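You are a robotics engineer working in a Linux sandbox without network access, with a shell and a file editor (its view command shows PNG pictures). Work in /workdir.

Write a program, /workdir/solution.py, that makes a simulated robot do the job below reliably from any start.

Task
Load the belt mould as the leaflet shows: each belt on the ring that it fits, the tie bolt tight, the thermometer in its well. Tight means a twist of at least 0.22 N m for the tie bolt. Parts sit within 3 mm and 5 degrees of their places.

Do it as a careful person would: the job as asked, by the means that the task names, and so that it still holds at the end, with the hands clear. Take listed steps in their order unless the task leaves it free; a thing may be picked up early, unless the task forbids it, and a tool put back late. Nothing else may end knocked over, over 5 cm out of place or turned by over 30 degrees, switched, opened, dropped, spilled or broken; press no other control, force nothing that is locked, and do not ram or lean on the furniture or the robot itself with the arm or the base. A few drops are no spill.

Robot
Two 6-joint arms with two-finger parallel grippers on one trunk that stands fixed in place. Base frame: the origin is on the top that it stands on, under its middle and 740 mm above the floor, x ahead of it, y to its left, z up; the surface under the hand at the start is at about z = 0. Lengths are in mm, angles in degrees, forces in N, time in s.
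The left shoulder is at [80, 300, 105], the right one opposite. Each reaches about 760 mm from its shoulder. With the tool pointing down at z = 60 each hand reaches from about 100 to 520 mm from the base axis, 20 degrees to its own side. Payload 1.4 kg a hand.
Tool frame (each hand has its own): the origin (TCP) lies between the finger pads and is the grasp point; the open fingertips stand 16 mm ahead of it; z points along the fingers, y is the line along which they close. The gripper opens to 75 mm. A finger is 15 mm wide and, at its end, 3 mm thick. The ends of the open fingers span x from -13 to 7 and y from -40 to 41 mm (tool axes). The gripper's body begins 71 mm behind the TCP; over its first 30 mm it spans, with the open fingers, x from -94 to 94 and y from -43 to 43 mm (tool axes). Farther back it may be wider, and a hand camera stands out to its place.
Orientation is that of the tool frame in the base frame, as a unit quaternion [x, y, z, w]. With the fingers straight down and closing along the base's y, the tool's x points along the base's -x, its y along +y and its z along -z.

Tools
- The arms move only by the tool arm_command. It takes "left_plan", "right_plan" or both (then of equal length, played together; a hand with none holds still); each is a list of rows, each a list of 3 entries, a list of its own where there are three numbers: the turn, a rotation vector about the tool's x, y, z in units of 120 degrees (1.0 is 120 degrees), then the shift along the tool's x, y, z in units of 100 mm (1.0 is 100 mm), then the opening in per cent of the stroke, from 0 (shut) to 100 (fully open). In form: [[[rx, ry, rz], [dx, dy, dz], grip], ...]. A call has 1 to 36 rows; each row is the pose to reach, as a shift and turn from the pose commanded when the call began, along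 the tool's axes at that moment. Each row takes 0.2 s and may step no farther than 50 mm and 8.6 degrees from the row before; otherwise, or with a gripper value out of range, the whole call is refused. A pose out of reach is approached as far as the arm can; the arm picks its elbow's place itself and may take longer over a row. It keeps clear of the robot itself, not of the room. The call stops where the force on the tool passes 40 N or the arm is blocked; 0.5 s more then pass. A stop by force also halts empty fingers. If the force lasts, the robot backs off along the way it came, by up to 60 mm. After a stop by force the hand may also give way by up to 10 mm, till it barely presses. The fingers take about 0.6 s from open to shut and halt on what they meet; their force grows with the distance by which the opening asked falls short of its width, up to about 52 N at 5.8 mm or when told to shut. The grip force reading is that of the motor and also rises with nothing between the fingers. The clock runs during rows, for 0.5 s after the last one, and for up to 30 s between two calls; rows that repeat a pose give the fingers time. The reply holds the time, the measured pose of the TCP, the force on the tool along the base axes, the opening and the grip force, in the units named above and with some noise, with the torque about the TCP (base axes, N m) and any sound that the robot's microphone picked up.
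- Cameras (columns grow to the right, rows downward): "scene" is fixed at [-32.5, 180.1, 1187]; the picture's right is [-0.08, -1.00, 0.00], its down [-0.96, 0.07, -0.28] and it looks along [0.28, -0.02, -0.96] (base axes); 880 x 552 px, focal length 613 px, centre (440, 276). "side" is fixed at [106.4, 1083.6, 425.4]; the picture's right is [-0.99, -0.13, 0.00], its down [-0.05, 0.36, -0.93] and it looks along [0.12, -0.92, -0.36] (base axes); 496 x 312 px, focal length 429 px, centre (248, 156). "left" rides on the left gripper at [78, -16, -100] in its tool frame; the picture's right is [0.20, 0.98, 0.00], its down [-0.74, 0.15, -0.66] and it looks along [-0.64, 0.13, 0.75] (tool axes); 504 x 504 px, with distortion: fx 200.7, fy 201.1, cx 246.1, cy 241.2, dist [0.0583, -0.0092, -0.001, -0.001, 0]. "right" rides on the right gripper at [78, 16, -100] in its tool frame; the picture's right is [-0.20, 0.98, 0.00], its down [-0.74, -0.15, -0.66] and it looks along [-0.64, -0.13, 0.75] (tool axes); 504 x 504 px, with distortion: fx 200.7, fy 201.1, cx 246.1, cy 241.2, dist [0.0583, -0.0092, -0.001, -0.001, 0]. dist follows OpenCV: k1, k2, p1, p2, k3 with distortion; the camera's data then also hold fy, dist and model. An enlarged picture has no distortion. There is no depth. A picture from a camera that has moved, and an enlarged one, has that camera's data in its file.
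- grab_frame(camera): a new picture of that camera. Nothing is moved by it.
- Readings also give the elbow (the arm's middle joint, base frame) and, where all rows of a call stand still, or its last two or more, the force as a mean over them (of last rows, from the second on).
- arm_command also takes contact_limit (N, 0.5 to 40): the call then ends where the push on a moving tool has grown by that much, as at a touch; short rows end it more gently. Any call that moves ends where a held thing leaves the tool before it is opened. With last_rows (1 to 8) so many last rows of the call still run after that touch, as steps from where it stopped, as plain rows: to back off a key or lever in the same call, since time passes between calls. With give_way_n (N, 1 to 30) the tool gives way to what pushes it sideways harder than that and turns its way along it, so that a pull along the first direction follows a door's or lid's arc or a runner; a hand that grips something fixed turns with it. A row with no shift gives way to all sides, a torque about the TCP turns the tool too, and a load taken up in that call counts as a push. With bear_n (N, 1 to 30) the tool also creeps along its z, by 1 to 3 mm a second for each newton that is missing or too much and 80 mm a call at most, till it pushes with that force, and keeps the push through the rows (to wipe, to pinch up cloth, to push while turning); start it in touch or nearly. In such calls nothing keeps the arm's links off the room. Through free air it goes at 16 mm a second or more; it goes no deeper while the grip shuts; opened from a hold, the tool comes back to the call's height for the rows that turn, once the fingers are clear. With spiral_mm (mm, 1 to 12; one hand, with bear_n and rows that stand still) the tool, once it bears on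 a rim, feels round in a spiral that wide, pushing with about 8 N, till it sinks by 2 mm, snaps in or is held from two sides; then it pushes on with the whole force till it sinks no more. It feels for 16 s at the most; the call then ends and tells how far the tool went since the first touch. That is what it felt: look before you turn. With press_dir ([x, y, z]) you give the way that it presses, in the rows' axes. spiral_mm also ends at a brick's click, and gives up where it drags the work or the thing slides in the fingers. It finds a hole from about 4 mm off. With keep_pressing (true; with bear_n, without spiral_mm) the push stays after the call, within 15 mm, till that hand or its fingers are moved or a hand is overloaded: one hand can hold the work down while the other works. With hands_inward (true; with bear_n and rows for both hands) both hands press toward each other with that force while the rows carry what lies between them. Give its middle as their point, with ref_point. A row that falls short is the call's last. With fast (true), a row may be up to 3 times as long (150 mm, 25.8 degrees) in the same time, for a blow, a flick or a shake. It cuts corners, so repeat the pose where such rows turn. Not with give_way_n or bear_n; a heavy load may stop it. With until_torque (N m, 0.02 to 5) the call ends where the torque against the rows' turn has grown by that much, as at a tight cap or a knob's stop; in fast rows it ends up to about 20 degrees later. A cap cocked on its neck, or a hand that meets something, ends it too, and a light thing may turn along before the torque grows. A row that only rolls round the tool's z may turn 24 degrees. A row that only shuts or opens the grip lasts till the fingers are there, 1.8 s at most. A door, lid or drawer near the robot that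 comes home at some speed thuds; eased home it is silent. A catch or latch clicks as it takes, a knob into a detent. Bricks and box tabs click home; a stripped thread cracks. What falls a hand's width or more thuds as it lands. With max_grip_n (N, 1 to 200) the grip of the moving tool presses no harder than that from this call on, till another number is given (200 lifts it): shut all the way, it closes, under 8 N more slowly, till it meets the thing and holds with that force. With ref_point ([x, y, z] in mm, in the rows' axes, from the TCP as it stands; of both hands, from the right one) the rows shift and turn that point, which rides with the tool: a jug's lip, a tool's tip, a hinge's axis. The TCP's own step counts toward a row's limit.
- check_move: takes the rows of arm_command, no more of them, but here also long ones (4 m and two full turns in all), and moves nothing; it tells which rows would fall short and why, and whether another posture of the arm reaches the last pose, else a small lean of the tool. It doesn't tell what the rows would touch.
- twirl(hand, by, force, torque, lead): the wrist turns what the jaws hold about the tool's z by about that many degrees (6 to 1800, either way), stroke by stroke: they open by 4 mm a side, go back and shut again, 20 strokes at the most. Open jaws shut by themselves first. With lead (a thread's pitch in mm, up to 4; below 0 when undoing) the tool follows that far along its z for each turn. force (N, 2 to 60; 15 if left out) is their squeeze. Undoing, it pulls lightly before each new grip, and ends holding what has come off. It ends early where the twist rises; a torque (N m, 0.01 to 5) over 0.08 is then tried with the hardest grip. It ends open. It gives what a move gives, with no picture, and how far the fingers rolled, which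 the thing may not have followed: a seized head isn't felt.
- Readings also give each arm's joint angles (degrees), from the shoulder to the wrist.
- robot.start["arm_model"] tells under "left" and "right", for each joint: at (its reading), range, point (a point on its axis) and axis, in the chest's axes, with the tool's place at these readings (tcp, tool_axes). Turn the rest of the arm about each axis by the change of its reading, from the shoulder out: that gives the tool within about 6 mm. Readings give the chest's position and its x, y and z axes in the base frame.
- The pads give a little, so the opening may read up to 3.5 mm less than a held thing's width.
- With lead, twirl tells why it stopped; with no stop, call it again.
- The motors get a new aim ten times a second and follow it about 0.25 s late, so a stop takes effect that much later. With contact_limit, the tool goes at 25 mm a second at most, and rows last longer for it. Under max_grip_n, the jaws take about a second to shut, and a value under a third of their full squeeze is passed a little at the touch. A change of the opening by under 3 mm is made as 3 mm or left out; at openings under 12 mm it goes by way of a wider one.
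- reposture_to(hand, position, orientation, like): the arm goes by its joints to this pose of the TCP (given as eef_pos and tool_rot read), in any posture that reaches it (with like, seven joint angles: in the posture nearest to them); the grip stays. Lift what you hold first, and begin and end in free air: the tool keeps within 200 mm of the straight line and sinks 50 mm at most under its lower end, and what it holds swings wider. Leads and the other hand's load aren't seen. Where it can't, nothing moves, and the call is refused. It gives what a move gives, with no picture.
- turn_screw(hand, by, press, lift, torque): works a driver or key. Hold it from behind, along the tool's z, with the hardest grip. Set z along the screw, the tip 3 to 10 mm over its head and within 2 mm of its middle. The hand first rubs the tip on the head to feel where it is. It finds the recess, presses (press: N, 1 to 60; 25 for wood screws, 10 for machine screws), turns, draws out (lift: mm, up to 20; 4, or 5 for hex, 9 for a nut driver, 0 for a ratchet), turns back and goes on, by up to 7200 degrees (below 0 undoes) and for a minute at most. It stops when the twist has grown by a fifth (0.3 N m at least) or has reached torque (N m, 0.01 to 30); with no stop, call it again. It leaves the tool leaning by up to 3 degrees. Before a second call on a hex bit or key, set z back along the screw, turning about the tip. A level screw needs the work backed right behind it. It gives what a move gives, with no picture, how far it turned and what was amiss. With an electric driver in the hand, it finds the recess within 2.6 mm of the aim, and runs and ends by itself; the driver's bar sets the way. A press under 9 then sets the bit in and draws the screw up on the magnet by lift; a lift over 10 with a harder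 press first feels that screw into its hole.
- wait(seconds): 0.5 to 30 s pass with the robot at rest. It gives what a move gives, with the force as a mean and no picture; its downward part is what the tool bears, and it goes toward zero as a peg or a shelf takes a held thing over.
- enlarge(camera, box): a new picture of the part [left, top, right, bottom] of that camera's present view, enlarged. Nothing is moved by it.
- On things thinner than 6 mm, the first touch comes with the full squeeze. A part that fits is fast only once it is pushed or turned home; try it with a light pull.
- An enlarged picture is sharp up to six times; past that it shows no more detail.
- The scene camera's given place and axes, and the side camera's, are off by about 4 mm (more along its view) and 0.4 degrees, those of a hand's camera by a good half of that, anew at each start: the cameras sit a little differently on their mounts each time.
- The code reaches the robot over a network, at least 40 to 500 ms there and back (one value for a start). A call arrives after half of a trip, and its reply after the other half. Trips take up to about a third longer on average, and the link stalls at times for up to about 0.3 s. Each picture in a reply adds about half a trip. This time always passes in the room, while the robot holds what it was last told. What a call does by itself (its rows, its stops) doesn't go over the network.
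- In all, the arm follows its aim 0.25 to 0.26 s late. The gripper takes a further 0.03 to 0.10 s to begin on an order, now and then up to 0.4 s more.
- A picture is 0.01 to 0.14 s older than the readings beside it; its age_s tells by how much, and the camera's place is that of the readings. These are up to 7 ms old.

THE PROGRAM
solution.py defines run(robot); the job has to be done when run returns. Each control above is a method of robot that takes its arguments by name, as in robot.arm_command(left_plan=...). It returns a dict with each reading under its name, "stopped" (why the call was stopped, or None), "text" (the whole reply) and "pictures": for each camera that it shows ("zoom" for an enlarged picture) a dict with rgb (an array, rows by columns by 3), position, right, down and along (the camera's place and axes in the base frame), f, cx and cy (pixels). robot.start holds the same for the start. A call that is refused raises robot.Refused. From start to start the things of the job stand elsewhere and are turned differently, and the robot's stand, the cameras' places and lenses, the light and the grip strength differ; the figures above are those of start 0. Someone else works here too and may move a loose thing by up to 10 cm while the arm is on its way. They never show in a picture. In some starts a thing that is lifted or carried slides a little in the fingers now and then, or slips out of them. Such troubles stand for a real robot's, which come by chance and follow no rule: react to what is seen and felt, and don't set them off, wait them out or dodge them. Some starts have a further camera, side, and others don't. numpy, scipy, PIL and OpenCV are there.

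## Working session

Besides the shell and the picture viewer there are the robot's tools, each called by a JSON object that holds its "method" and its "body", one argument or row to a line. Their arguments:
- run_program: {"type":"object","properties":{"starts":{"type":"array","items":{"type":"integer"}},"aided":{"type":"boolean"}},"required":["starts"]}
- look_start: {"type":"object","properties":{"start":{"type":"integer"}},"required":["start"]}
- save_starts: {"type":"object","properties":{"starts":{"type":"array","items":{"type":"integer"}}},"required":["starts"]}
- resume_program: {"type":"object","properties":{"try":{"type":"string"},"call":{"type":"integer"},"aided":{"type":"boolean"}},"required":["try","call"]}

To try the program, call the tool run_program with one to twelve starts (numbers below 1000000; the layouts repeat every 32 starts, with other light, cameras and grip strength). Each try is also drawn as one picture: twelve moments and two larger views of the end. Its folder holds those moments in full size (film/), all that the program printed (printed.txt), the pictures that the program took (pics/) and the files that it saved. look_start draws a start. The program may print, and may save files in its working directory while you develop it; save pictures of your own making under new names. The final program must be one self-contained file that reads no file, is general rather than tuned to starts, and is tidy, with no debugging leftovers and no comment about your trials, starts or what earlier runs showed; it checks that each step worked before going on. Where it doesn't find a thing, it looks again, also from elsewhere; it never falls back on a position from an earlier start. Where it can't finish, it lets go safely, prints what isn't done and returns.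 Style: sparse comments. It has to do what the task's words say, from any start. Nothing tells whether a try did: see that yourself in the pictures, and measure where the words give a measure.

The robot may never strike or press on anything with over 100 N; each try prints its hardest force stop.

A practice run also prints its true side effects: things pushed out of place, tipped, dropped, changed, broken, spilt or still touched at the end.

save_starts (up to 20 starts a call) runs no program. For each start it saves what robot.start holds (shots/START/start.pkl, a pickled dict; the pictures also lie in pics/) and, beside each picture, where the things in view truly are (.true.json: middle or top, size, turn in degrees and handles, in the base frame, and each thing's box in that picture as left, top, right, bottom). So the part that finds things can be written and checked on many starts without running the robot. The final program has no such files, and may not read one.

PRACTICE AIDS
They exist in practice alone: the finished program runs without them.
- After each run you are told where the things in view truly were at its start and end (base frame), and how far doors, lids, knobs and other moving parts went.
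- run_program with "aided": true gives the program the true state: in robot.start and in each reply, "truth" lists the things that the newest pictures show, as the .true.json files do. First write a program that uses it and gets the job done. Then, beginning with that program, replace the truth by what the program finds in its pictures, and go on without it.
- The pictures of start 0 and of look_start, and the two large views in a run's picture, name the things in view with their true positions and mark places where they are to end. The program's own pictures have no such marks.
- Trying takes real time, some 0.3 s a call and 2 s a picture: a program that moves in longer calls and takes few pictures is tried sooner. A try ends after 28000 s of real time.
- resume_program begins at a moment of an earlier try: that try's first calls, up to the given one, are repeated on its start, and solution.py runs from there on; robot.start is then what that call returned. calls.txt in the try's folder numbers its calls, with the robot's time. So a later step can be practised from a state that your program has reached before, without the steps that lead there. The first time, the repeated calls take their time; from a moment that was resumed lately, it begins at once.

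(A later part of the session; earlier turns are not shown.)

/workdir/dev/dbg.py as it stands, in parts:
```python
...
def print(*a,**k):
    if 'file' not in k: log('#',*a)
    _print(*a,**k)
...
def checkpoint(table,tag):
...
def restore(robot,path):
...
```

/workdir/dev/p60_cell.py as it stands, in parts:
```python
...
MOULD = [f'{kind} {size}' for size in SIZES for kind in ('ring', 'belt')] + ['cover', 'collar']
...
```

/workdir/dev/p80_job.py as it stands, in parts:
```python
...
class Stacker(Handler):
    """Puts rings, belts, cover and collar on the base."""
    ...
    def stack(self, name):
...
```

```bash
cd /workdir && cat dev/p50*.py dev/p60*.py
```

```text
# ---------------------------------------------------------------- arms

class Trouble(Exception):
    """A step went wrong; it may be tried again."""


class Estimate:
    """A Kalman filter over named groups of numbers."""

    def __init__(self):
        self.x, self.P, self.slots = np.zeros(0), np.zeros((0, 0)), {}

    def __getitem__(self, key):
        return self.x[self.slots[key]]

    def reset(self, key, mean, sigma):
        if key not in self.slots:
            self.slots[key] = len(self.x) + np.arange(len(sigma))
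            self.x, self.P = np.pad(self.x, (0, len(sigma))), np.pad(self.P, (0, len(sigma)))
        i = self.slots[key]
        self.P[i] = self.P[:, i] = 0
        self.x[i], self.P[i, i] = mean, np.square(sigma)

    def fade(self, key, kept, sigma):
        """Lets a group drift back towards its unknown state."""
        i = self.slots[key]
        self.x[i] *= kept
        self.P[i] *= kept
        self.P[:, i] *= kept
        self.P[i, i] += (1 - kept ** 2) * np.square(sigma)

    def slopes(self, keys, function):
        value = function()
        H = np.zeros((len(value), len(self.x)))
        for i in np.concatenate([self.slots[key] for key in set(keys)]):
            if self.P[i, i] > 0:
                self.x[i] += 0.01
                H[:, i] = (function() - value) * 100
                self.x[i] -= 0.01
        return H

    def update(self, H, misfit, gate):
        """Takes in a misfit of unit noise and slopes H, unless it is too large to believe."""
        prior, weight = self.x.copy(), inv(H @ self.P @ H.T + np.eye(len(H)))
        if misfit() @ weight @ misfit() > gate ** 2:
            return False
        gain = self.P @ H.T @ weight
        for _ in range(2):
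            self.x = prior + gain @ (H @ (self.x - prior) - misfit())
        self.P -= gain @ H @ self.P
        self.P = (self.P + self.P.T) / 2
        return True


class Frame:
    """A pose that rides on a parent and is known but for the motions in free."""

    def __init__(self, estimate, key, anchor, free, parent=None, pivot=None):
        self.estimate, self.key, self.anchor, self.free, self.parent = estimate, key, anchor, free, parent
        self.pivot = anchor[:3, 3] if pivot is None else pivot
        self.keys = [key] + (parent.keys if parent else [])
        estimate.reset(key, 0, np.arange(6) < len(free))

    @property
    def local(self):
        return displaced(self.anchor, self.estimate[self.key][:len(self.free)] @ self.free, self.pivot)

    @property
    def pose(self):
        return self.parent.pose @ self.local if self.parent else self.local


def motion(values):
    return pose(rot(values[3:6]), values[:3])


def difference(A, B):
    D = inv(A) @ B
    return np.r_[D[:3, 3], rotvec(D[:3, :3])]


WOBBLE = np.array([0.8, 0.8, 0.8, 0.25, 0.25, 0.25])
STROKE = 75.0
SHAKE = np.array([0.5, 1.0, -1.0, 0.7, 0.7, 0.6])


class Arm:
    """One arm. Its poses are true ones; those that the robot reads or is given are called told."""

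    def __init__(self, robot, hand, estimate):
        self.robot, self.hand, self.estimate = robot, hand, estimate
        self.foot = arm_foot(hand)
        # Shift and lean of the foot, zero of each joint, sag of shoulder, elbow and wrist.
        estimate.reset(hand, [4, 0, 0, 0, -0.8, 0, 0, 1, 0, 1, 0, 0, 0, 0, 0.8],
                       [6, 5, 3, 0.6, 1, 0.1, 1.5, 1.2, 1.2, 1.5, 2.5, 3.5, 0.5, 0.5, 0.6])
        self.keys = [hand, hand + ' wobble']
        estimate.reset(self.keys[1], 0, WOBBLE)
        self.read(robot.start)
        self.opening, self.load = STROKE, None
        self.lose_track()
        mount = inv(self.told) @ View(robot.start['pictures'][hand]).T
        self.camera = Frame(estimate, hand + ' camera', mount, freedom((3, 3, 3), (0.3, 0.3, 0.3)), self)

    def read(self, reply):
        side = SIDES[self.hand]
        angles = np.array(reply[f'{self.hand}_joint angles'])[[0, 1, 3, 4, 5, 6]]
        self.q = angles * [-side, 1, 1, 1, side, -side] - [0, 0, 0, 0, 90 * side, 0]
        self.told = pose(forward(self.hand, self.q)[:3, :3], reply[f'{self.hand}_eef_pos'])
        self.rounding = inv(forward(self.hand, self.q)) @ self.told
        self.width = reply[f'{self.hand}_gripper_width']
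        self.reply = reply

    def bent(self, q):
        """The true joint angles for told ones, and the true pose of the arm's stand."""
        errors = self.estimate[self.hand]
        levers = np.sin(np.radians(np.cumsum(q[..., 1:4], -1) - [0, 14, 0]))
        q = q + errors[6:12]
        q[..., 1:4] += errors[12:15] * levers
        return q, shift(*self.foot) @ motion(errors) @ shift(*-self.foot)

    @property
    def wobble(self):
        """The error that holds only near the present posture."""
        return motion(self.estimate[self.keys[1]])

    def at(self, q):
        true, stand = self.bent(q)
        return stand @ forward(self.hand, true) @ self.wobble

    @property
    def pose(self):
        return self.at(self.q) @ self.rounding

    def joints(self, T):
        """Told joint angles that bring the tool to the true pose T."""
        stand = self.bent(self.q)[1]
        true = q = inverse(self.hand, inv(stand) @ T @ inv(self.wobble))
        for _ in range(2):
            q = q + true - self.bent(q)[0]
        return q

    def balls(self, q, carried):
        true, stand = self.bent(q)
        centres, radii = arm_balls(self.hand, true, carried)
        return apply(stand, centres), radii

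    def lose_track(self):
        """Rows count from the pose last commanded, which is not read; it is learnt from where the arm settles."""
        self.sent = self.told
        self.offset = Frame(Estimate(), 'offset', np.eye(4), freedom((8, 8, 8), (1.5, 1.5, 1.5)), pivot=self.told[:3, 3])

    def keep_track(self):
        def misfit():
            return difference(self.told, self.command) / [0.7, 0.7, 0.7, 0.3, 0.3, 0.3]

        estimate = self.offset.estimate
        estimate.P += 4e-4 * np.eye(6)
        if not estimate.update(estimate.slopes(['offset'], misfit), misfit, 7.0):
            self.lose_track()

    @property
    def command(self):
        return self.offset.pose @ self.sent

    def play(self, qs, opening=None, **options):
        """Runs one row for each set of joint angles; raises Trouble where the arm is stopped."""
        self.opening = self.opening if opening is None else float(np.clip(opening, 0, STROKE))
        poses = forward(self.hand, np.array(qs))
        for part in np.array_split(poses, -(-len(poses) // 36)):
            rows = [[(rotvec(D[:3, :3]) / 120).tolist(), (D[:3, 3] / 100).tolist(), self.opening / STROKE * 100]
                    for D in inv(self.command) @ part]
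            before = self.told
            self.read(self.robot.arm_command(**{f'{self.hand}_plan': rows}, **options))
            far, turn = gap(before, self.told)
            self.estimate.fade(self.keys[1], np.exp(-0.06 - far / 150 - turn / 30), WOBBLE)
            self.sent = inv(self.offset.pose) @ part[-1]
            short = [key for key in self.reply if 'out of reach' in key]
            if self.reply['stopped'] or short:
                self.lose_track()
                raise Trouble(f'{self.hand} arm stopped: {self.reply["stopped"] or self.reply[short[0]]}')

    @property
    def aim(self):
        q = inverse(self.hand, self.command)
        return self.q if np.isnan(q).any() else q

    def paced(self, waypoints, step):
        """Rows along straight legs in joint space, easing in and out of each leg."""
        qs = []
        for a, b in zip(waypoints, waypoints[1:]):
            poses = forward(self.hand, np.linspace(a, b, 9))
            far, turn = np.max([gap(A, B) for A, B in zip(poses, poses[1:])], 0) * 8
            count = int(np.ceil(max(far / step, turn / 7, np.abs(b - a).max() / 8, 1)))
            ramp = np.cumsum([0.4] + [1] * (count - 1) + [0.5, 0.1])
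            qs += [a + (b - a) * t for t in ramp / ramp[-1]]
        return qs

    def line(self, T, step, start=None):
        """Joint angles along a straight line of the tool to the pose T."""
        start = self.at(self.aim) if start is None else start
        far, turn = gap(start, T)
        count = int(np.ceil(max(far / step, turn / 5, 1)))
        qs = self.joints(np.array([blend(start, T, (k + 1) / count) for k in range(count)]))
        if slack(qs).min() < -1.5:
            raise Trouble(f'{self.hand} arm cannot reach')
        return list(qs)

    def settle(self, qs, opening=None, shake=2.0, shaking=0.0, free=True, **options):
        """Runs rows, then a fading shake that frees the joints from their friction."""
        sizes = np.r_[np.full(len(qs), shaking), np.linspace(shake, 0.5, 7), 0]
        qs = np.array(list(qs) + [qs[-1]] * 8)
        shake = (sizes * (-1) ** np.arange(len(qs))[::-1])[:, None] * SHAKE
        room = np.minimum(qs - LOWEST, HIGHEST - qs).min(0) + 1.5
        self.play(qs + np.clip(shake, -np.abs(room), np.abs(room)), opening, **options)
        if free:
            self.keep_track()

    def go(self, T, step=15, **options):
        self.settle(self.line(T, step), **options)

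    def grip(self, opening, **options):
        self.play([self.aim] * 3, opening, **options)


# ---------------------------------------------------------------- knowing the table

LEAST_MERIT = dict.fromkeys(ROUND, 0.6) | {'base': 0.55, 'holder': 0.5, 'roll': 0.55, 'bolt': 0.52, 'thermometer': 0.48}
MOULD = [f'{kind} {size}' for size in SIZES for kind in ('ring', 'belt')] + ['cover', 'collar']
NEEDED = ['base', 'leaflet'] + MOULD + list(RODS)
SEATS = {f'{kind} {size}': 18 + 21 * i + rise for i, size in enumerate(SIZES) for kind, rise in (('ring', 0), ('belt', 8))}
SEATS.update(cover=123, collar=137)


def upright(T):
    return abs(T[2, 2]) > 0.95


class Table:
    """What stands where, kept up to date from pictures together with the errors of arms and cameras."""

    def __init__(self, robot):
        self.robot, self.estimate, self.things = robot, Estimate(), {}
        self.arms = {hand: Arm(robot, hand, self.estimate) for hand in SIDES}
        self.cameras = {hand: arm.camera for hand, arm in self.arms.items()}
        self.lenses = {camera: View(picture) for camera, picture in robot.start['pictures'].items()}
        for camera in set(self.lenses) - set(SIDES):
            T = self.lenses[camera].T
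            self.cameras[camera] = Frame(self.estimate, camera, T, freedom((4, 4, 8), (0.4, 0.4, 0.4), T[:3, :3]))

    def __getitem__(self, name):
        return self.things[name].pose

    def middle(self, name):
        return apply(self[name], SHAPES[name].centre)

    def loose(self):
        return [name for name, thing in self.things.items() if not thing.parent and name in MOULD + list(RODS)]

    def missing(self):
        return [name for name in NEEDED if name not in self.things]

    def put(self, name, T, doubt=8.0):
        """Notes a thing as lying free at the pose T."""
        if name in RODS and not upright(T):
            free = rod_freedom(T, doubt, 4.0)
        else:
            free = freedom((doubt, doubt, 0), (0, 0, 0 if isinstance(SHAPES[name], Lathe) else 3))
        self.things[name] = Frame(self.estimate, name, T, free, pivot=apply(T, SHAPES[name].centre))

    def mount(self, name, parent, T, free, pivot=None):
        """Notes a thing as riding on a hand or on the base, at the pose T there."""
        self.things[name] = Frame(self.estimate, name, T, free, parent, pivot)

    def solids(self, but=()):
        return [(SHAPES[name], thing.pose) for name, thing in self.things.items() if name not in but]

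    def aim_view(self, view, but=()):
        """Gives a view its camera's best known pose and all that may hide things from it."""
        view.T, view.screens = self.cameras[view.camera].pose, self.solids(but)
        for hand, arm in self.arms.items():
            if 'fingers' not in but:
                view.screens.append((fingers(arm.width), arm.pose))
            if hand == view.camera:
                view.screens.append((PALM, arm.pose))
            else:
                centres, radii = arm.balls(arm.q, body_balls(hand))
                view.screens.append((Balls(centres, 0.75 * radii), np.eye(4)))

    def take(self, camera, box=None):
        if box is None:
            return self.robot.grab_frame(camera=camera)['pictures'][camera]
        return self.robot.enlarge(camera=camera, box=box)['pictures']['zoom']

    def view(self, camera, picture):
        view = View(picture, camera)
        self.aim_view(view)
        return view

    def wide(self, camera):
        return self.view(camera, self.take(camera))

    def close_up(self, camera, point, radius):
        """An enlarged view of a ball round a point."""
        lens = self.lenses[camera]
        lens.T = self.cameras[camera].pose
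        half = np.clip(radius * lens.scale(point) / lens.size[1], 0.09, 0.49) * lens.size
        centre = np.clip(lens.project(point), half, lens.size - half)
        return self.view(camera, self.take(camera, np.r_[centre - half, centre + half].round().astype(int).tolist()))

    def overview(self, camera):
        width, height = self.lenses[camera].size.tolist()
        boxes = [[width * i // 3, height * j // 3, width * (i + 1) // 3, height * (j + 1) // 3]
                 for i in range(3) for j in range(3)]
        return self.view(camera, stitched(self.take(camera), [self.take(camera, box) for box in boxes], 2.4))

    def measure(self, view, frame, shape, least=0.55, blur=1.0, steel=False):
        """Fits a shape that rides on a frame, and corrects the estimate by it; gives the fit if it holds."""
        camera, T, C = self.cameras[view.camera], frame.pose, view.T
        pivot = apply(T, shape.centre)
        if Contour(view, shape, T, most=60).share < 0.2:
            return None

        def drift():
            D = C @ inv(camera.pose) @ frame.pose @ inv(T)
            return np.r_[apply(D, pivot) - pivot, rotvec(D[:3, :3])]

        H = self.estimate.slopes(camera.keys + frame.keys, drift)
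        free = np.linalg.cholesky(2 * H @ self.estimate.P @ H.T + np.diag([1, 1, 1, 0.2, 0.2, 0.2])).T
        fit = Fit(view, shape, T, free, steel)
        if fit.support < least or fit.share < 0.2 or fit.count < 15:
            return None
        noise = blur * np.hypot(0.3, 0.15 * view.scale(pivot))
        root = np.linalg.cholesky(fit.firmness * min(10, fit.count / 8) / noise ** 2 + 1e-9 * np.eye(6)).T
        back = inv(free.T)
        return fit if self.estimate.update(root @ back @ H, lambda: root @ (back @ drift() - fit.x), 6.0) else None

    def sight(self, view, name, least=0.55):
        self.aim_view(view, [name])
        thing, shape = self.things[name], SHAPES[name]
        return (self.measure(view, thing, shape, least, steel=name in RODS)
                or self.measure(view, thing, shape, least, steel=name not in RODS))

    def sight_fingers(self, view):
        self.aim_view(view, ['fingers'])
        view.screens = []
        arm = self.arms[view.camera]
        return self.measure(view, arm, fingers(arm.width), 0.5)

    def landmarks(self, view):
        """The things that stand still and are well within a view, the largest first."""
        names = [name for name, thing in self.things.items() if name in ('base', 'holder', *ROUND)
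                 and thing.parent not in self.arms.values()]
        px = view.project(np.array([self.middle(name) for name in names]))
        sizes = {name: SHAPES[name].bound * view.scale(self.middle(name)) for name in names}
        return sorted((name for name, p in zip(names, px) if (0 < p).all() and (p < view.size).all()
                       and 10 < sizes[name] < 600), key=sizes.get, reverse=True)

    def align(self, view, most=8):
        """Corrects the estimate by the landmarks in a view, first as a whole; gives how many fit."""
        names = self.landmarks(view)[:most]
        if len(names) > 1:
            self.aim_view(view, names)
            group = Body(*[(SHAPES[name], inv(self[names[0]]) @ self[name]) for name in names])
            self.measure(view, self.things[names[0]], group, 0.35, 6.0)
        return sum(bool(self.sight(view, name)) for name in names)

    def free_for(self, name, T):
        """Whether a thing at the pose T leaves room for those already found."""
        centre = apply(T, SHAPES[name].centre)
        for other in set(self.things) - {name, *RODS}:
            if name in RODS and not upright(T) and other.split()[0] in ('belt', 'holder'):
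                continue
            local = apply(inv(self[other]), centre[None]) * [1, 1, 0] + 5 * UP
            if SHAPES[other].distance(local)[0] < 9 or (other in ROUND and norm(local[0, :2]) < SHAPES[other].radius):
                return False
        return True

    def discover(self, search, names):
        self.aim_view(search.view)
        found = [each for name in names if name not in self.things for each in search.candidates(name, self.free_for)]
        for score, name, T in sorted(found, key=lambda each: -each[0]):
            if name not in self.things and score > LEAST_MERIT[name] and self.free_for(name, T):
                self.put(name, T, 15.0)
                self.sight(search.view, name, 0.4)

    def discover_leaflet(self, view):
        self.aim_view(view)
        base = self['base']
        free = freedom((40, 20, 2), (1, 0, 4), base[:3, :3])
        fit = max((Fit(view, LEAFLET, base @ shift(x, 340), free, True) for x in (-100, -50, 0)),
                  key=lambda fit: fit.support * fit.share ** 0.3)
        if fit.support > 0.4 and fit.share > 0.3:
            self.put('leaflet', fit.T)

    def survey(self, view, *region):
        """Adds what a view shows of the things not yet found, the large ones first."""
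        search = Search(view, *region)
        self.discover(search, ['base', 'holder', 'roll'])
        if 'base' in self.things and 'leaflet' not in self.things:
            self.discover_leaflet(view)
        self.discover(search, MOULD)
        self.discover(search, RODS)
```

```bash
cd /workdir && cat dev/p70*.py dev/p75*.py dev/p80*.py; cat dev/dbg.py dev/e6.py dev/e7.py; cat lg vv mk
```

```text
# ---------------------------------------------------------------- moving about

PARKED = np.array([0, -27.7, 96.6, 33.1, 0, 0])
EFFORT = np.array([6.0, 6.0, 5.0, 3.5, 3.0, 1.5])


def shortfall(value, enough):
    """A cost that grows from 0 to 1 as a margin shrinks from enough to nothing."""
    return np.clip(1 - value / enough, 0, None) ** 2


def lifted(T, height):
    return shift(z=height) @ T


class Room:
    """The free space for one arm, with what it holds."""

    def __init__(self, table, arm, opening=None, but=(), alone=False):
        self.arm = arm
        self.carried = self.riding(table, arm, arm.opening if opening is None else opening)
        self.solids = table.solids([*but, *(each.load for each in table.arms.values())]) + [(MAST, np.eye(4))]
        self.solids += [(PEDESTAL, shift(*each.foot)) for each in table.arms.values() if each is not arm]
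        if 'leaflet' in table.things:
            self.solids.append((BOARD, table['leaflet']))
        for other in table.arms.values():
            if other is not arm and not alone:
                carried = self.riding(table, other, other.width, but)
                self.solids.append((Balls(*other.balls(other.q, carried)), np.eye(4)))

    @staticmethod
    def riding(table, arm, opening, but=()):
        balls = [hand_balls(arm.hand, opening)]
        if arm.load and arm.load not in but:
            balls.append(load_balls(SHAPES[arm.load], table.things[arm.load].local))
        return np.vstack(balls)

    def gaps(self, qs, floor=0.0):
        """The least distance to anything, for each set of joint angles."""
        centres, radii = self.arm.balls(qs, self.carried)
        gaps = np.minimum(centres[..., 2] - radii - floor, 60)
        for shape, T in self.solids:
            near = np.nonzero(norm(centres - apply(T, shape.centre), axis=-1) - radii - shape.bound < np.minimum(gaps, 40))
            if len(near[0]):
                gaps[near] = np.minimum(gaps[near], shape.distance(apply(inv(T), centres[near])) - radii[near[-1]])
        riding = slice(-len(self.carried), None)
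        own = norm(centres[:, riding, None] - centres[:, None, :7], axis=-1) - radii[riding, None] - radii[:7]
        return np.minimum(gaps.min(1), own.min((1, 2)) + 5)

    def costs(self, paths, least=2.0, enough=12.0, floor=-15.0):
        """How awkward each path of tool poses is (the first axis runs along it); inf where it cannot be."""
        qs = self.arm.joints(np.asarray(paths))
        play = slack(qs).min(0)
        able = play > 2
        costs = np.full(play.shape, np.inf)
        if able.any():
            gaps = np.min([self.gaps(q[able], floor) for q in qs], 0)
            strain = shortfall(qs[..., 2].min(0) - 14, 35) + 2 * shortfall(play, 12) + norm(qs[0, ..., 4:] / [90, 150], axis=-1)
            costs[able] = np.where(gaps < least, np.inf, 4 * shortfall(gaps, enough) + strain[able])
        return costs

    def route(self, start, goal):
        """Waypoints in joint space, from a road map whose roads are checked as they are wanted."""
        floor = 10.0
        least = min(6.0, self.gaps(np.array([start, goal]), floor).min() - 1.5)
        random = np.random.default_rng(1)
        for spread in (0.7, 1.5, 2.5):
            t = random.random((250, 1))
            noise = random.normal(size=(250, 6)) * random.random((250, 1)) * spread * [18, 25, 25, 10, 12, 12]
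            noise[:, 3] -= noise[:, 1] + noise[:, 2]
            high = [np.r_[q[0], PARKED[1:4], q[4:] * k] for q in (start, goal) for k in (0, 1)]
            nodes = np.clip(np.vstack([start + t * (goal - start) + noise, high]), LOWEST + 3, HIGHEST - 3)
            nodes = np.vstack([start, goal, nodes[self.gaps(nodes, floor) > 20]])
            lengths = cdist(nodes * EFFORT, nodes * EFFORT)
            costs, checked = lengths + 30, set()
            while len(checked) < 250:
                total, before = dijkstra(costs, indices=0, return_predecessors=True)
                if total[1] > 1e6:
                    break
                path = [1]
                while path[0]:
                    path.insert(0, before[path[0]])
                roads = [road for road in zip(path, path[1:]) if road not in checked]
                if not roads:
                    return list(nodes[path])
                for i, j in roads:
                    gaps = self.gaps(np.linspace(nodes[i], nodes[j], int(lengths[i, j] / 14) + 3), floor)
                    toll = lengths[i, j] * 4 * shortfall(gaps, 30).mean() if gaps.min() > least else 1e7
                    costs[i, j] = costs[j, i] = costs[i, j] + toll
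                    checked |= {(i, j), (j, i)}
        raise Trouble(f'no free way for the {self.arm.hand} arm')


class Mover:
    """Takes the arms from place to place, and their cameras to what they are to see."""

    def __init__(self, table):
        self.table, self.arms = table, list(table.arms.values())

    def other(self, arm):
        return next(each for each in self.arms if each is not arm)

    def travel(self, arm, goal, opening=None, settle=True):
        """Goes to a tool pose or to joint angles, by a free way."""
        goal = arm.joints(goal) if goal.ndim == 2 else goal
        if slack(goal) < -1.5:
            raise Trouble(f'{arm.hand} arm cannot reach')
        room = Room(self.table, arm, max(arm.opening, opening or 0, arm.width))
        rows = arm.paced(room.route(arm.aim, goal), 28 if arm.load else 40)
        (arm.settle if settle else arm.play)(rows, opening)

    def park(self, arm, turn=75):
        goal = PARKED + [turn * SIDES[arm.hand], 0, 0, 0, 0, 0]
        if np.abs(arm.aim - goal).max() > 4:
            self.travel(arm, goal, settle=False)

    def vantage(self, arm, point, distance, aside=0):
        """A tool pose from which the hand's camera sees a point well, and its cost."""
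        yaws, tilts = np.arange(-60, 61, 15), np.arange(-30, 56, 5)
        ahead = bearing(point - arm.foot)
        poses = np.array([[downward(point, ahead + yaw, tilt) for yaw in yaws] for tilt in tilts]) @ shift(5, 0, -distance)
        costs = Room(self.table, arm, alone=True).costs([poses], 20, 45, 0)
        costs += np.abs(yaws - aside) / 25 + np.abs(tilts[:, None]) / 25
        best = np.unravel_index(costs.argmin(), costs.shape)
        return poses[best], costs[best]

    def behold(self, arm, point, distance=170, aside=0):
        """Brings a hand's camera to look at a point; gives its wide view, or None if it cannot."""
        T, cost = self.vantage(arm, point, distance, aside)
        if np.isinf(cost):
            return None
        self.park(self.other(arm))
        self.travel(arm, T)
        view = self.table.wide(arm.hand)
        self.table.sight_fingers(view)
        self.table.align(view)
        return view

    def unfold(self):
        """Lifts both hands from where they start to above all that stands on the table."""
        for arm in self.arms:
            arm.play(arm.paced([arm.aim, np.r_[arm.aim[0], PARKED[1:]]], 40))

    def look_from_above(self, wanted):
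        """Surveys with the fixed camera, with the arms swung here and there, until the wanted things are found."""
        for turns in ((80, 80), (-5, -5), (40, 120), (120, 40)):
            if all(name in self.table.things for name in wanted):
                return
            for arm, turn in zip(self.arms, turns):
                self.park(arm, turn)
            self.table.survey(self.table.overview('scene'))

    def look_around(self, wanted):
        """Goes over the table with the hands' cameras, until the wanted things are found."""
        spots = apply(self.table['base'], [(x, y, 0) for x in (0, -220, 220, -440, 440) for y in (-150, 120)])
        for spot in spots:
            if all(name in self.table.things for name in wanted):
                return
            view = self.behold(min(self.arms, key=lambda arm: self.vantage(arm, spot, 210)[1]), spot, 210)
            if view:
                self.table.survey(view, spot[:2] - 230, spot[:2] + 230)

    def calibrate(self, arm):
        """Looks at known things from several postures, which shows the errors of the arm."""
        points = [self.table.middle(name) for name in self.table.things if name in ('base', *ROUND)]
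        points.sort(key=lambda point: norm(point - arm.foot))
        points = sorted(points[:7], key=lambda point: bearing(point - arm.foot))
        middle = np.mean(points, 0)
        for point, distance, aside in ((middle, 200, 0), (points[0], 150, -30), (points[-1], 150, 30),
                                       (self.table.middle('base'), 170, -30)):
            self.behold(arm, point, distance, aside)


# ---------------------------------------------------------------- taking and leaving things

PAD = np.array([-1.5, 0.0, 8.0])
FINGERTIPS = np.array([(5, 0, 14.5), (-6.5, 0, 12.1)])
SPINS = np.array([pose(rz(a)) for a in range(0, 360, 10)])


class Hold:
    """A way to hold a thing: its pose T in the tool frame, and the width between the pads."""

    def __init__(self, T, width, force, cost=0.0, play=12.0):
        self.T, self.width, self.force, self.cost = T, width, force, cost
        self.opening = min(width + play, STROKE)


def part_holds(name):
    """Rings by their body, belts by their wall, the others by their sides."""
    radius, kind = SHAPES[name].radius, name.split()[0]
    width, force, tips = {'ring': (2 * radius - 8, 30, 9.8), 'belt': (3.3, 12, 5.5)}.get(kind, (2 * radius, 30, 2.5))
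    holds = []
    for tilt in range(-35, 51, 5):
        tool = downward((0, 0, 0), 0, tilt) @ shift(*-PAD)
        tool = lifted(tool, tips - apply(tool, FINGERTIPS)[:, 2].min())
        for aside in (radius - 1.65, 1.65 - radius) if kind == 'belt' else (0,):
            holds.append(Hold(inv(shift(y=aside) @ tool), width, force, abs(tilt - 8) / 40))
    return holds


def levelled(T, shape):
    """A pose turned upright about the shape's middle."""
    return about(swing(T[:3, 2], UP), apply(T, shape.centre)) @ T


class Handler(Mover):
    """Picks things up and sets them down."""

    def holder(self, name):
        return next((arm for arm in self.arms if arm.load == name), None)

    def stances(self, arm, name, T, holds, rises, but=()):
        """For each hold of a thing at the pose T: the best spin about its axis, and the cost."""
        poses = T @ SPINS @ inv([hold.T for hold in holds])[:, None]
        room = Room(self.table, arm, max(hold.opening for hold in holds), [name, *but], alone=True)
        costs = room.costs([lifted(poses, rise) for rise in rises])
        return SPINS[costs.argmin(1)], costs.min(1)

    def plan(self, name, start, goal, holds, rises=(0, 35), but=()):
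        """The cheapest way for one hand to take a thing from one pose to another: (cost, arm, hold, spin)."""
        plans = []
        for arm in self.arms:
            spins, taking = self.stances(arm, name, start, holds, (0, 20, 50))
            if np.isfinite(taking).any():
                costs = taking + self.stances(arm, name, goal, holds, rises, but)[1] + [hold.cost for hold in holds]
                plans += zip(costs, [arm] * len(holds), holds, spins)
        return min(plans, key=lambda plan: plan[0], default=(np.inf, None, None, None))

    def inspect(self, arm, names, point, radius):
        """Takes a close look with the hand's camera; gives the names of the things that fit."""
        view = self.table.close_up(arm.hand, point, radius)
        return [name for name in names if self.table.sight(view, name)]

    def check_place(self, arm, name, margin):
        """Makes sure that a thing lies where it is thought to; seeks it nearby if not."""
        table = self.table
        was = table.middle(name)
        view = table.close_up(arm.hand, was, SHAPES[name].bound + margin)
        if table.sight(view, name):
            return
        table.put(name, table[name], 6.0)
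        if not table.sight(view, name, 0.6):
            del table.things[name]
            table.survey(table.wide(arm.hand), was[:2] - 170, was[:2] + 170)
            raise Trouble(f'{name} was not where it had been seen')

    def pick(self, arm, name, hold, spin):
        table = self.table
        turn = (table[name] if name in RODS else levelled(table[name], SHAPES[name])) @ spin

        def grasp(height=0.0):
            middle = table.middle(name) - apply(turn, SHAPES[name].centre)
            return shift(*middle) @ lifted(turn, height) @ inv(hold.T)

        self.park(self.other(arm))
        self.travel(arm, grasp(50), hold.opening)
        self.check_place(arm, name, 35)
        arm.go(grasp(20), shake=1.6)
        self.check_place(arm, name, 18)
        arm.go(grasp(), 6, shake=1.3, shaking=0.8, free=False)
        self.close_on(arm, name, hold)
        arm.play(arm.line(lifted(arm.at(arm.aim), 45), 10))

    def close_on(self, arm, name, hold):
        table = self.table
        arm.grip(0, max_grip_n=hold.force)
        if not max(hold.width - 4.5, 1.0) < arm.width < hold.width + 2.5:
            arm.grip(hold.opening)
            raise Trouble(f'the grip on {name} failed')
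        held = inv(arm.pose) @ table[name]
        held[1, 3] = hold.T[1, 3]
        arm.load, arm.hold = name, hold
        self.doubt_hold(arm, held)

    def doubt_hold(self, arm, held=None, scale=1.0):
        """Allows for the load having slid in the fingers."""
        held = self.table.things[arm.load].local if held is None else held
        free = freedom((1.5 * scale, 0.5, 1.5 * scale), (1.5, 2.5 * scale, 1.5))
        self.table.mount(arm.load, arm, held, free, PAD)

    def sight_load(self, arm, view):
        for scale, least in ((1, 0.55), (4, 0.6)):
            self.doubt_hold(arm, scale=scale)
            if self.table.sight(view, arm.load, least):
                return
        raise Trouble(f'{arm.load} is not seen in the hand')

    def bearer(self, arm, T, rises, but=()):
        """The turn of the tool in which it best brings its load to the pose T, whatever the spin."""
        held = copy(arm.hold)
        held.T = self.table.things[arm.load].local
        spins, costs = self.stances(arm, arm.load, T, [held], rises, but)
        if np.isinf(costs[0]):
            raise Trouble(f'{arm.hand} arm cannot bring {arm.load} to its place')
        return (T @ spins[0] @ inv(held.T))[:3, :3]

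    def carrying(self, arm, turn, T):
        """The tool pose near a given turn that puts the load's origin and axis on those of T."""
        held = self.table.things[arm.load].local
        R = swing(turn @ held[:3, 2], T[:3, 2]) @ turn
        return pose(R, T[:3, 3] - R @ held[:3, 3])

    def release(self, arm, play=None):
        arm.grip(arm.hold.opening if play is None else arm.hold.width + play)
        name, arm.load = arm.load, None
        self.table.put(name, self.table[name], 3.0)

    def set_down(self, arm, T):
        name, turn = arm.load, self.bearer(arm, T, (0, 35))
        self.travel(arm, self.carrying(arm, turn, lifted(T, 25)))
        self.sight_load(arm, self.table.close_up(arm.hand, self.table.middle(name), SHAPES[name].bound + 20))
        arm.go(self.carrying(arm, turn, lifted(T, -0.5)), 5, shake=1.3, shaking=0.8, free=False)
        self.release(arm)
        self.table.put(name, T, 3.0)
        arm.go(lifted(arm.at(arm.aim), 45), 10)
        self.check_place(arm, name, 30)

    def free_spots(self, name, room):
        """Places on the table with that much room round them, those that suit both arms first."""
        table = self.table
        spots = apply(table['base'], np.mgrid[-330:331:30, -150:181:30, 0:1].reshape(3, -1).T)
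        solids = table.solids([name]) + [(MAST, np.eye(4))] + [(PEDESTAL, shift(*arm.foot)) for arm in self.arms]
        gaps = np.min([shape.distance(apply(inv(T), spots + 6 * UP)) for shape, T in solids], 0)
        awkward = sum((norm(spots - arm.foot, axis=1) - 330) ** 2 for arm in self.arms) ** 0.5
        order = np.argsort(awkward + 200 * shortfall(gaps - room, 40))
        return spots[order][gaps[order] > room]

    def fetch(self, name, goal, holds, rests, rises=(0, 35), but=()):
        """Gets a thing into a hand that can bring it to the goal, by way of a rest on the table if need be."""
        table = self.table
        for _ in range(3):
            start = table[name] if name in RODS else levelled(table[name], SHAPES[name])
            cost, arm, hold, spin = self.plan(name, start, goal, holds, rises, but)
            rest = None
            if cost > 5:
                for spot in self.free_spots(name, SHAPES[name].bound + 15)[:12:4]:
                    for T in [shift(*spot) @ each for each in rests]:
                        first = self.plan(name, start, T, holds)
                        if first[0] + 2 < cost:
                            total = first[0] + self.plan(name, T, goal, holds, rises, but)[0] + 1
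                            if total < cost:
                                cost, (arm, hold, spin), rest = total, first[1:], T
            if np.isinf(cost):
                raise Trouble(f'no hand can take {name}')
            self.pick(arm, name, hold, spin)
            if rest is None:
                return arm
            self.set_down(arm, rest)
        raise Trouble(f'{name} does not come within reach')


# ---------------------------------------------------------------- stacking the mould

class Stacker(Handler):
    """Puts rings, belts, cover and collar on the base."""

    def seat(self, name):
        """Where a part belongs: on the axis of the part that it slips over."""
        below = ['base'] + [other for other in MOULD[:MOULD.index(name)] if not other.startswith('belt')]
        return shift(*self.table[below[-1]][:2, 3], SEATS[name])

    def see_mould(self, arm, name):
        """Looks at the top of the mould, where the named part belongs; gives the view."""
        below = (['base'] + MOULD[:MOULD.index(name)])[-3:]
        for radius in (65, 150)[len(below) == 1:]:
            view = self.table.close_up(arm.hand, self.seat(name)[:3, 3] + 10 * UP, radius)
            if sum(bool(self.table.sight(view, other)) for other in below):
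                return view
        raise Trouble('the mould is not where it had been seen')

    def stack(self, name):
        table, belt = self.table, name.startswith('belt')
        touch = 13 if belt else 5
        arm = self.holder(name) or self.fetch(name, self.seat(name), part_holds(name), [np.eye(4)],
                                              (7 * belt, touch + 27), ['base', 'ring' + name[4:]])
        turn = self.bearer(arm, self.seat(name), (7 * belt, touch + 25), ['base', 'ring' + name[4:]])

        def over(height):
            return self.carrying(arm, turn, lifted(self.seat(name), height))

        self.travel(arm, over(touch + 22))
        for step in range(5):
            self.sight_load(arm, self.see_mould(arm, name))
            if step and norm((table[name] - self.seat(name))[:2, 3]) < 0.5 + 0.2 * step:
                break
            arm.go(over(touch + 4), 8, shake=1.6)
        # A belt is let go when the finger inside it is about to meet its ring.
        lowest = 13.8 + SEATS[name] - apply(over(0), FINGERTIPS)[:, 2].min() if belt else -0.5
        arm.go(over(lowest), 3, shake=1.2, shaking=0.8, free=False)
        self.release(arm, 4.0 if belt else None)
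        arm.go(lifted(arm.at(arm.aim), 28), 6, shake=1.6)
        self.check_seat(arm, name)

    def check_seat(self, arm, name):
        table = self.table
        base = table.things['base']
        table.mount(name, base, inv(base.pose) @ self.seat(name), freedom((1.5, 1.5, 3), (4, 4, 0)))
        seen = table.sight(self.see_mould(arm, name), name)
        off, lean = (table[name] - self.seat(name))[:3, 3], angle(table[name][:3, 2], UP)
        print(name, arm.hand, 'off', off.round(1), round(lean, 1))
        if not seen or norm(off) > 2.2 or lean > 3.5:
            table.put(name, table[name], 3.0)
            raise Trouble(f'{name} does not sit in its place')
        table.mount(name, base, inv(base.pose) @ shift(*off[:2]) @ self.seat(name), freedom((0.4, 0.4, 0.2)))


# ---- dev hooks
import pickle,time,os
from PIL import Image
np.set_printoptions(precision=1,suppress=True,linewidth=200)
LOG=open('log.txt','w');CROPS=[];T0=time.time();NCALL=[0]
def log(*a): print('%4.0f c%d'%(time.time()-T0,NCALL[0]),*a,file=LOG,flush=True)
_print=print
def print(*a,**k):
    if 'file' not in k: log('#',*a)
    _print(*a,**k)
class Counted:
    def __init__(s,r): s.r=r;s.start=r.start;s.Refused=r.Refused;s.truth={}
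    def __getattr__(s,k):
        f=getattr(s.r,k)
        def g(**kw):
            NCALL[0]+=1;r=f(**kw);s.last=r;return r
        return g
def _dots(im,view,shape,T,f,steel):
    v=view.part(apply(T,shape.centre),shape.bound,steel);k=Contour(v,shape,T)
    if len(k.px):
        for p,o in zip(k.px-v.c+view.c,k.offsets(2.3)):
            cv2.circle(im,tuple(np.int32(f(p)*16)),12,(0,255,0) if abs(o)<1.3 else (255,0,0),-1,cv2.LINE_AA,4)
_measure=Table.measure
def measure(self,view,frame,shape,least=0.55,blur=1.0,steel=False):
    name=next((n for n,s in SHAPES.items() if s is shape),'fingers' if isinstance(frame,Arm) else 'group')
    before=inv(view.T)@frame.pose;last={}
    init=Fit.__init__
    def spy(f,*a,**k): init(f,*a,**k);last['f']=f
    Fit.__init__=spy
    try: r=_measure(self,view,frame,shape,least,blur,steel)
    finally: Fit.__init__=init
    f=last.get('f')
    if f is not None:
        log('   see',view.camera,name,'OK' if r else 'no','sup %.2f sh %.2f'%(f.support,f.share),'moved',apply(f.T,shape.centre)-f.pivot,'%.1f'%gap(f.T,f.start)[1])
        if view.rgb.shape[1]<900:
            if not hasattr(view,'im'): view.im=view.rgb.copy();view.n=NCALL[0]
            if name!='group':
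                _dots(view.im,view,shape,f.T,lambda p:p,steel)
                Image.fromarray(view.im).save('v%03d.jpg'%view.n,quality=88)
    return r
Table.measure=measure
_settle=Arm.settle
def settle(self,qs,*a,**k):
    _settle(self,qs,*a,**k);W=forward(self.hand,qs[-1])
    log('  settle',self.hand,len(qs),'err',self.told[:3,3]-W[:3,3],'%.1f'%gap(self.told,W)[1],'q',self.q.round(),'F',self.reply[self.hand+'_force'],'w',self.width)
Arm.settle=settle
_grip=Arm.grip
def grip(self,*a,**k):
    _grip(self,*a,**k);log('  grip',a,k,self.width,self.reply[self.hand+'_gripper_force'])
Arm.grip=grip
def checkpoint(table,tag):
    robot=table.robot;table.robot=None
    for a in table.arms.values(): a.robot=None
    keep={c:v.traced for c,v in table.lenses.items()}
    st=dict(x=table.estimate.x,P=table.estimate.P,slots=table.estimate.slots,
      things={n:(t.anchor,t.free,t.parent and (t.parent.hand if isinstance(t.parent,Arm) else t.parent.key),t.pivot) for n,t in table.things.items()},
      holds={h:getattr(a,'hold',None) and vars(a.hold) for h,a in table.arms.items()},arms={h:(a.command,a.opening,a.load,a.camera.anchor) for h,a in table.arms.items()},call=NCALL[0],pics=PICS[0])
    pickle.dump(st,open(f'ck_{tag}.pkl','wb'));table.robot=robot
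    for a in table.arms.values(): a.robot=robot
    log('checkpoint',tag)
PICS=[None]
def begin(robot):
    r=Counted(robot);PICS[0]=robot.start['pictures'];return Table(r)
def restore(robot,path):
    st=pickle.load(open(path,'rb'));r=Counted(robot);r.start=dict(robot.start,pictures=st['pics']);PICS[0]=st['pics'];NCALL[0]=st['call']
    t=Table(r)
    for h,(c,o,l,m) in st['arms'].items(): a=t.arms[h];a.sent,a.opening,a.load=c,o,l;a.offset.estimate.P*=0.02;a.camera.anchor=m;a.camera.pivot=m[:3,3]
    for n,(A,F,p,v) in sorted(st['things'].items(),key=lambda kv:kv[1][2] is not None):
        t.things[n]=Frame(t.estimate,n,A,F,p and (t.arms.get(p) or t.things[p]),v)
    for h,v in st.get('holds',{}).items():
        if v: t.arms[h].hold=Hold(np.eye(4),0,0);vars(t.arms[h].hold).update(v)
    t.estimate.x,t.estimate.P,t.estimate.slots=st['x'],st['P'],st['slots']
    return t
_pick=Handler.pick
def pick(self,arm,name,hold,spin):
    log('pick',name,arm.hand,'axis',hold.T[:3,2].round(2),'at',hold.T[:3,3]);_pick(self,arm,name,hold,spin)
Handler.pick=pick

def run(robot):
    table=begin(robot);mover=Mover(table);st=Stacker(table,mover)
    mover.unfold();mover.look_from_above(NEEDED);print('missing',table.missing())
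    for arm in mover.arms:
        mover.calibrate(arm);log(table.estimate[arm.hand],table.estimate[arm.hand+' camera'])
    log({n:table.middle(n) for n in table.things})
    checkpoint(table,'cal')
    for name in MOULD[:2]:
        try: st.stack(name)
        except Trouble as e: print(e);break
        checkpoint(table,name.replace(' ',''))

def run(robot):
    table=restore(robot,'/workdir/runs/013_start0/ck_ring60.pkl');st=Stacker(table)
    for name in MOULD[1:]:
        try: st.stack(name)
        except Trouble as e: print(e);break
        checkpoint(table,name.replace(' ',''))
#!/bin/bash
# lg RUN [regex to drop] [from call]
f=$(ls -d /workdir/runs/$1*|head -1)/log.txt
awk -v c=${3:-0} '{n=substr($2,2)+0; if(n>=c) print}' $f | grep -Ev "${2:-see .* OK}" | cut -c6-190 | sed 's/  */ /g; s/\[ /[/g; s/ \]/]/g; s/\. / /g'
#!/usr/bin/env python
import sys,glob
from PIL import Image
r=glob.glob(f'/workdir/runs/{sys.argv[1]}*')[0];w=int(sys.argv[2]);cols=int(sys.argv[3]);fs=[]
for a in sys.argv[4:]:
    if '-' in a:
        lo,hi=map(int,a.split('-'));fs+=[f for f in sorted(glob.glob(r+'/v*.jpg')) if lo<=int(f[-7:-4])<=hi]
    elif a[0]=='p': fs+=sorted(glob.glob(r+'/pics/%03d_*.png'%int(a[1:])))
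    elif a[0]=='f': fs+=[sorted(glob.glob(r+'/film/*'))[int(a[1:])]]
    else: fs.append(r+'/v%03d.jpg'%int(a))
from PIL import ImageDraw
ims=[Image.open(f).convert('RGB') for f in fs];ims=[i.resize((w,w*i.height//i.width),Image.LANCZOS) for i in ims]
h=max(i.height for i in ims);cols=min(cols,len(ims));W=Image.new('RGB',(w*cols,h*-(-len(ims)//cols)))
for k,(i,f) in enumerate(zip(ims,fs)):
    ImageDraw.Draw(i).text((3,3),f.split('/')[-1][:-4],fill=(255,0,255));W.paste(i,(k%cols*w,k//cols*h))
W.save('/workdir/m.png')
#!/bin/bash
cd /workdir; if [ -z "$1" ]; then cat dev/p[0-9]*.py > solution.py; else cat dev/p[0-9]*.py dev/dbg.py dev/$1.py > solution.py; fi; python -m pyflakes solution.py 2>/dev/null | head; python -m py_compile solution.py
```

{"method": "resume_program", "body": {
  "try": "013_start0",
  "call": 50
}}

```text
start 0: the program ran to its end; ended at 202 s after 28 calls; force stops 0; side effects: mould ring is still touched; picture: runs/015_start0/film.png
truly, at the start (base frame, mm): largest mould ring middle [167.0, 234.0, 13.0], turned -67.0 degrees; uncured belt middle [151.0, 83.0, 6.0], turned -8.0 degrees; large mould ring middle [423.0, 148.0, 13.0], turned -117.0 degrees; uncured belt middle [555.0, -265.0, 6.0], turned 108.0 degrees; medium mould ring middle [320.0, 329.0, 13.0], turned -162.0 degrees; uncured belt middle [462.0, -383.0, 6.0], turned 103.0 degrees; small mould ring middle [383.0, 523.0, 13.0], turned 25.0 degrees; uncured belt middle [411.0, 18.0, 6.0], turned 110.0 degrees; smallest mould ring middle [172.0, 412.0, 13.0], turned -86.0 degrees; uncured belt middle [321.0, -124.0, 6.0], turned 156.0 degrees; mould cover middle [476.0, 253.0, 10.0], turned 76.0 degrees; thrust collar middle [486.0, -29.0,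 8.0], turned 46.0 degrees; dial thermometer middle [606.0, -382.0, 34.0], turned -117.0 degrees; tie bolt middle [301.0, -312.0, 12.0], turned 32.0 degrees; bolt holder middle [455.0, -230.0, 45.0], turned -90.0 degrees; mould base middle [305.0, 100.0, 24.0], turned -90.0 degrees
truly, at the end (base frame, mm): largest mould ring middle [305.0, 100.0, 31.0], turned -115.0 degrees; uncured belt middle [305.0, 100.0, 32.0], turned 15.0 degrees; large mould ring middle [421.0, 149.0, 45.0], turned -117.0 degrees; uncured belt middle [555.0, -265.0, 6.0], turned 108.0 degrees; medium mould ring middle [320.0, 329.0, 13.0], turned -162.0 degrees; uncured belt middle [462.0, -383.0, 6.0], turned 103.0 degrees; small mould ring middle [383.0, 523.0, 13.0], turned 25.0 degrees; uncured belt middle [411.0, 18.0, 6.0], turned 110.0 degrees; smallest mould ring middle [172.0, 412.0, 13.0], turned -86.0 degrees; uncured belt middle [321.0, -124.0, 6.0], turned 156.0 degrees; mould cover middle [476.0, 253.0, 10.0], turned 76.0 degrees; thrust collar middle [486.0, -29.0, 8.0], turned 46.0 degrees; dial thermometer middle [606.0, -382.0, 34.0], turned -117.0 degrees; tie bolt middle [301.0, -312.0, 12.0], turned 32.0 degrees; mould base middle [305.0, 100.0, 24.0], turned -90.0 degrees; leaflet middle [651.0, 82.0, 133.0], turned -91.0 degrees
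belt 60 left off [ 0.5 -0.5 -0.9] 0.2
left arm cannot bring ring 54 to its place
```

View /workdir/start0/pics/000_scene.png

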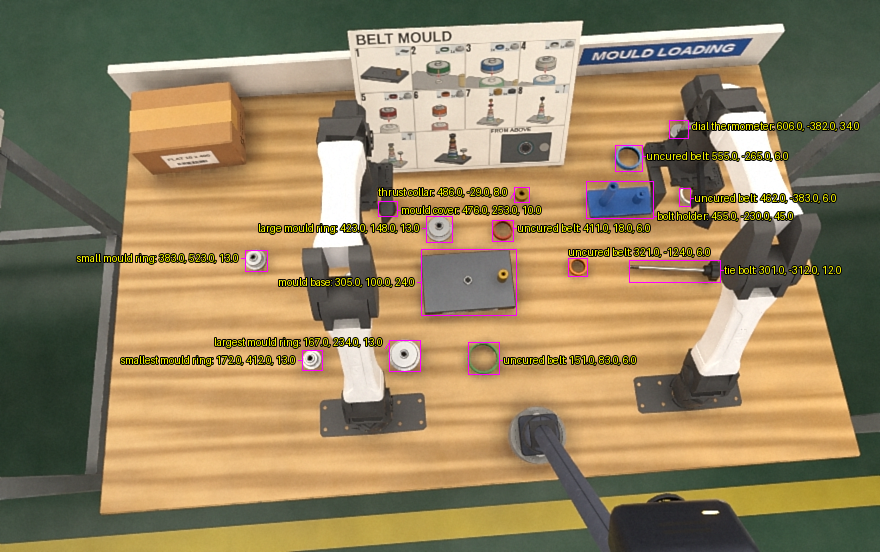

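```bash
cd /workdir && ./lg 015 'xxxx'
```

```text
c50 pick belt 60 left axis [-0.2 0 -1.] at [0.8 28.4 20.8]
c51 settle left 8 err [0.8 1.8 -0.1] 0.4 q [-75 -10 124 54 -2 1.] F [-0.1, 1.4, -0.7] w 15.1
c52 see left belt 60 OK sup 0.98 sh 1.00 moved [0.4 -1.3 -0.7] 0.2
c53 settle left 3 err [-0.4 -1.4 0.2] 0.2 q [-76 -7 129 46 -2 1.] F [0.1, -2.1, 1.0] w 15.1
c54 see left belt 60 OK sup 0.98 sh 0.93 moved [0.1 -0.1 0.2] 0.1
c55 settle left 4 err [-0.5 -1.8 0.8] 0.3 q [-76 -6 132 40 -2 1.] F [-0.3, 1.4, 0.9] w 15.1
c56 grip (0,) {'max_grip_n': 12} 3.4 13.1
c58 settle left 12 err [0.2 -1.9 0.3] 0.2 q [-45 8 104 55 -2 2.] F [-1.3, -0.3, -0.2] w 3.4
c59 see left base OK sup 0.87 sh 0.34 moved [0 0.7 0.5] 0.3
c59 see left ring 60 OK sup 0.85 sh 0.80 moved [-0 -0.2 0.2] 0.1
c59 see left belt 60 OK sup 0.93 sh 0.76 moved [1.7 -2.4 0.1] 1.5
c60 settle left 3 err [-0.5 0.7 -0.2] 0.2 q [-44 8 108 52 -3 2.] F [-0.7, 1.6, -0.9] w 3.4
c61 see left base OK sup 0.78 sh 0.24 moved [-1.2 -0.9 -0.2] 0.2
c61 see left ring 60 OK sup 0.76 sh 0.70 moved [-0 -0.4 -0.1] 0.0
c61 see left belt 60 OK sup 0.95 sh 0.76 moved [0.3 -0.1 -0.2] 0.3
c62 settle left 1 err [-0.3 1.4 0.3] 0.2 q [-45 9 107 53 -3 2.] F [0.3, -0.3, 0.3] w 3.4
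c63 see left base OK sup 0.79 sh 0.23 moved [0.2 0.3 0.4] 0.2
c63 see left ring 60 OK sup 0.81 sh 0.65 moved [-0 0.1 0.1] 0.0
c63 see left belt 60 OK sup 0.93 sh 0.75 moved [0.1 -0 -0.1] 0.2
c64 settle left 1 err [0.1 -1.4 0.9] 0.4 q [-45 9 107 52 -3 2.] F [1.2, 0.2, -0.7] w 3.4
c65 see left base OK sup 0.81 sh 0.23 moved [-0.3 -0 -0.1] 0.1
c65 see left ring 60 OK sup 0.82 sh 0.72 moved [-0 -0.2 -0.1] 0.1
c65 see left belt 60 OK sup 0.94 sh 0.76 moved [0 -0 0.] 0.1
c66 settle left 1 err [0.4 0.4 0.5] 0.1 q [-44 9 107 53 -3 2.] F [-0.1, 0.0, 0.2] w 3.4
c67 see left base OK sup 0.80 sh 0.23 moved [0.7 0.7 0.1] 0.2
c67 see left ring 60 OK sup 0.80 sh 0.69 moved [0 0.2 -0.1] 0.1
c67 see left belt 60 OK sup 0.93 sh 0.75 moved [-0 0 0.] 0.0
c68 settle left 4 err [-0.1 -0.1 1.1] 0.3 q [-44 9 109 50 -3 2.] F [1.0, 0.1, 0.2] w 3.4
c69 grip (7.3,) {} 6.5 0.0
c70 settle left 5 err [-0.6 0 0.4] 0.0 q [-44 8 104 57 -3 2.] F [-1.2, 1.5, -1.3] w 6.8
c71 see left base OK sup 0.87 sh 0.33 moved [-0.2 0.2 -0.] 0.3
c71 see left ring 60 OK sup 0.85 sh 0.87 moved [0.3 0.6 0.3] 0.1
c71 see left belt 60 OK sup 0.98 sh 0.69 moved [0.6 -0.5 -1.] 0.2
c71 # belt 60 left off [0.5 -0.5 -0.9] 0.2
c71 checkpoint belt60
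c71 pick ring 54 left axis [-0.2 0 -1.] at [1.5 0 25.1]
c72 settle left 7 err [1.1 -0.4 1.2] 0.3 q [-22 26 83 59 -1 -6.] F [0.0, -0.8, 0.8] w 57.7
c73 see left ring 54 OK sup 0.91 sh 1.00 moved [0 -0.9 0.1] 0.0
c74 settle left 3 err [0.7 0.1 1.2] 0.2 q [-22 26 89 53 -1 -6.] F [4.5, -1.3, -0.1] w 57.7
c75 see left ring 54 OK sup 0.91 sh 1.00 moved [-0.2 0.6 -0.1] 0.2
c76 settle left 4 err [-1.7 0.1 0.] 0.2 q [-22 27 92 48 -1 -6.] F [-2.6, 1.3, -1.0] w 57.7
c77 grip (0,) {'max_grip_n': 30} 45.2 30.6
c78 # left arm cannot bring ring 54 to its place
```

```bash
cd /workdir && sed -i 's/self.carried = self.riding(table, arm, arm.opening if opening is None else opening)/self.carried = self.riding(table, arm, arm.opening if opening is None else opening, but)/' dev/p70_plan.py && cat > dev/e7.py <<'E'

def run(robot):
    table=restore(robot,'/workdir/runs/015_start0/ck_belt60.pkl');st=Stacker(table)
    for name in MOULD[2:]:
        try: st.stack(name)
        except Trouble as e: print(e);break
        checkpoint(table,name.replace(' ',''))
E
./mk e7; tail -3 runs/015_start0/calls.txt | cut -c1-150; head -3 runs/015_start0/calls.txt | cut -c1-150
```

```text
76 197.6 s arm_command
77 199.6 s arm_command
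78 201.4 s arm_command
1 3.5 s arm_command
2 7.2 s arm_command
3 11.0 s arm_command
```

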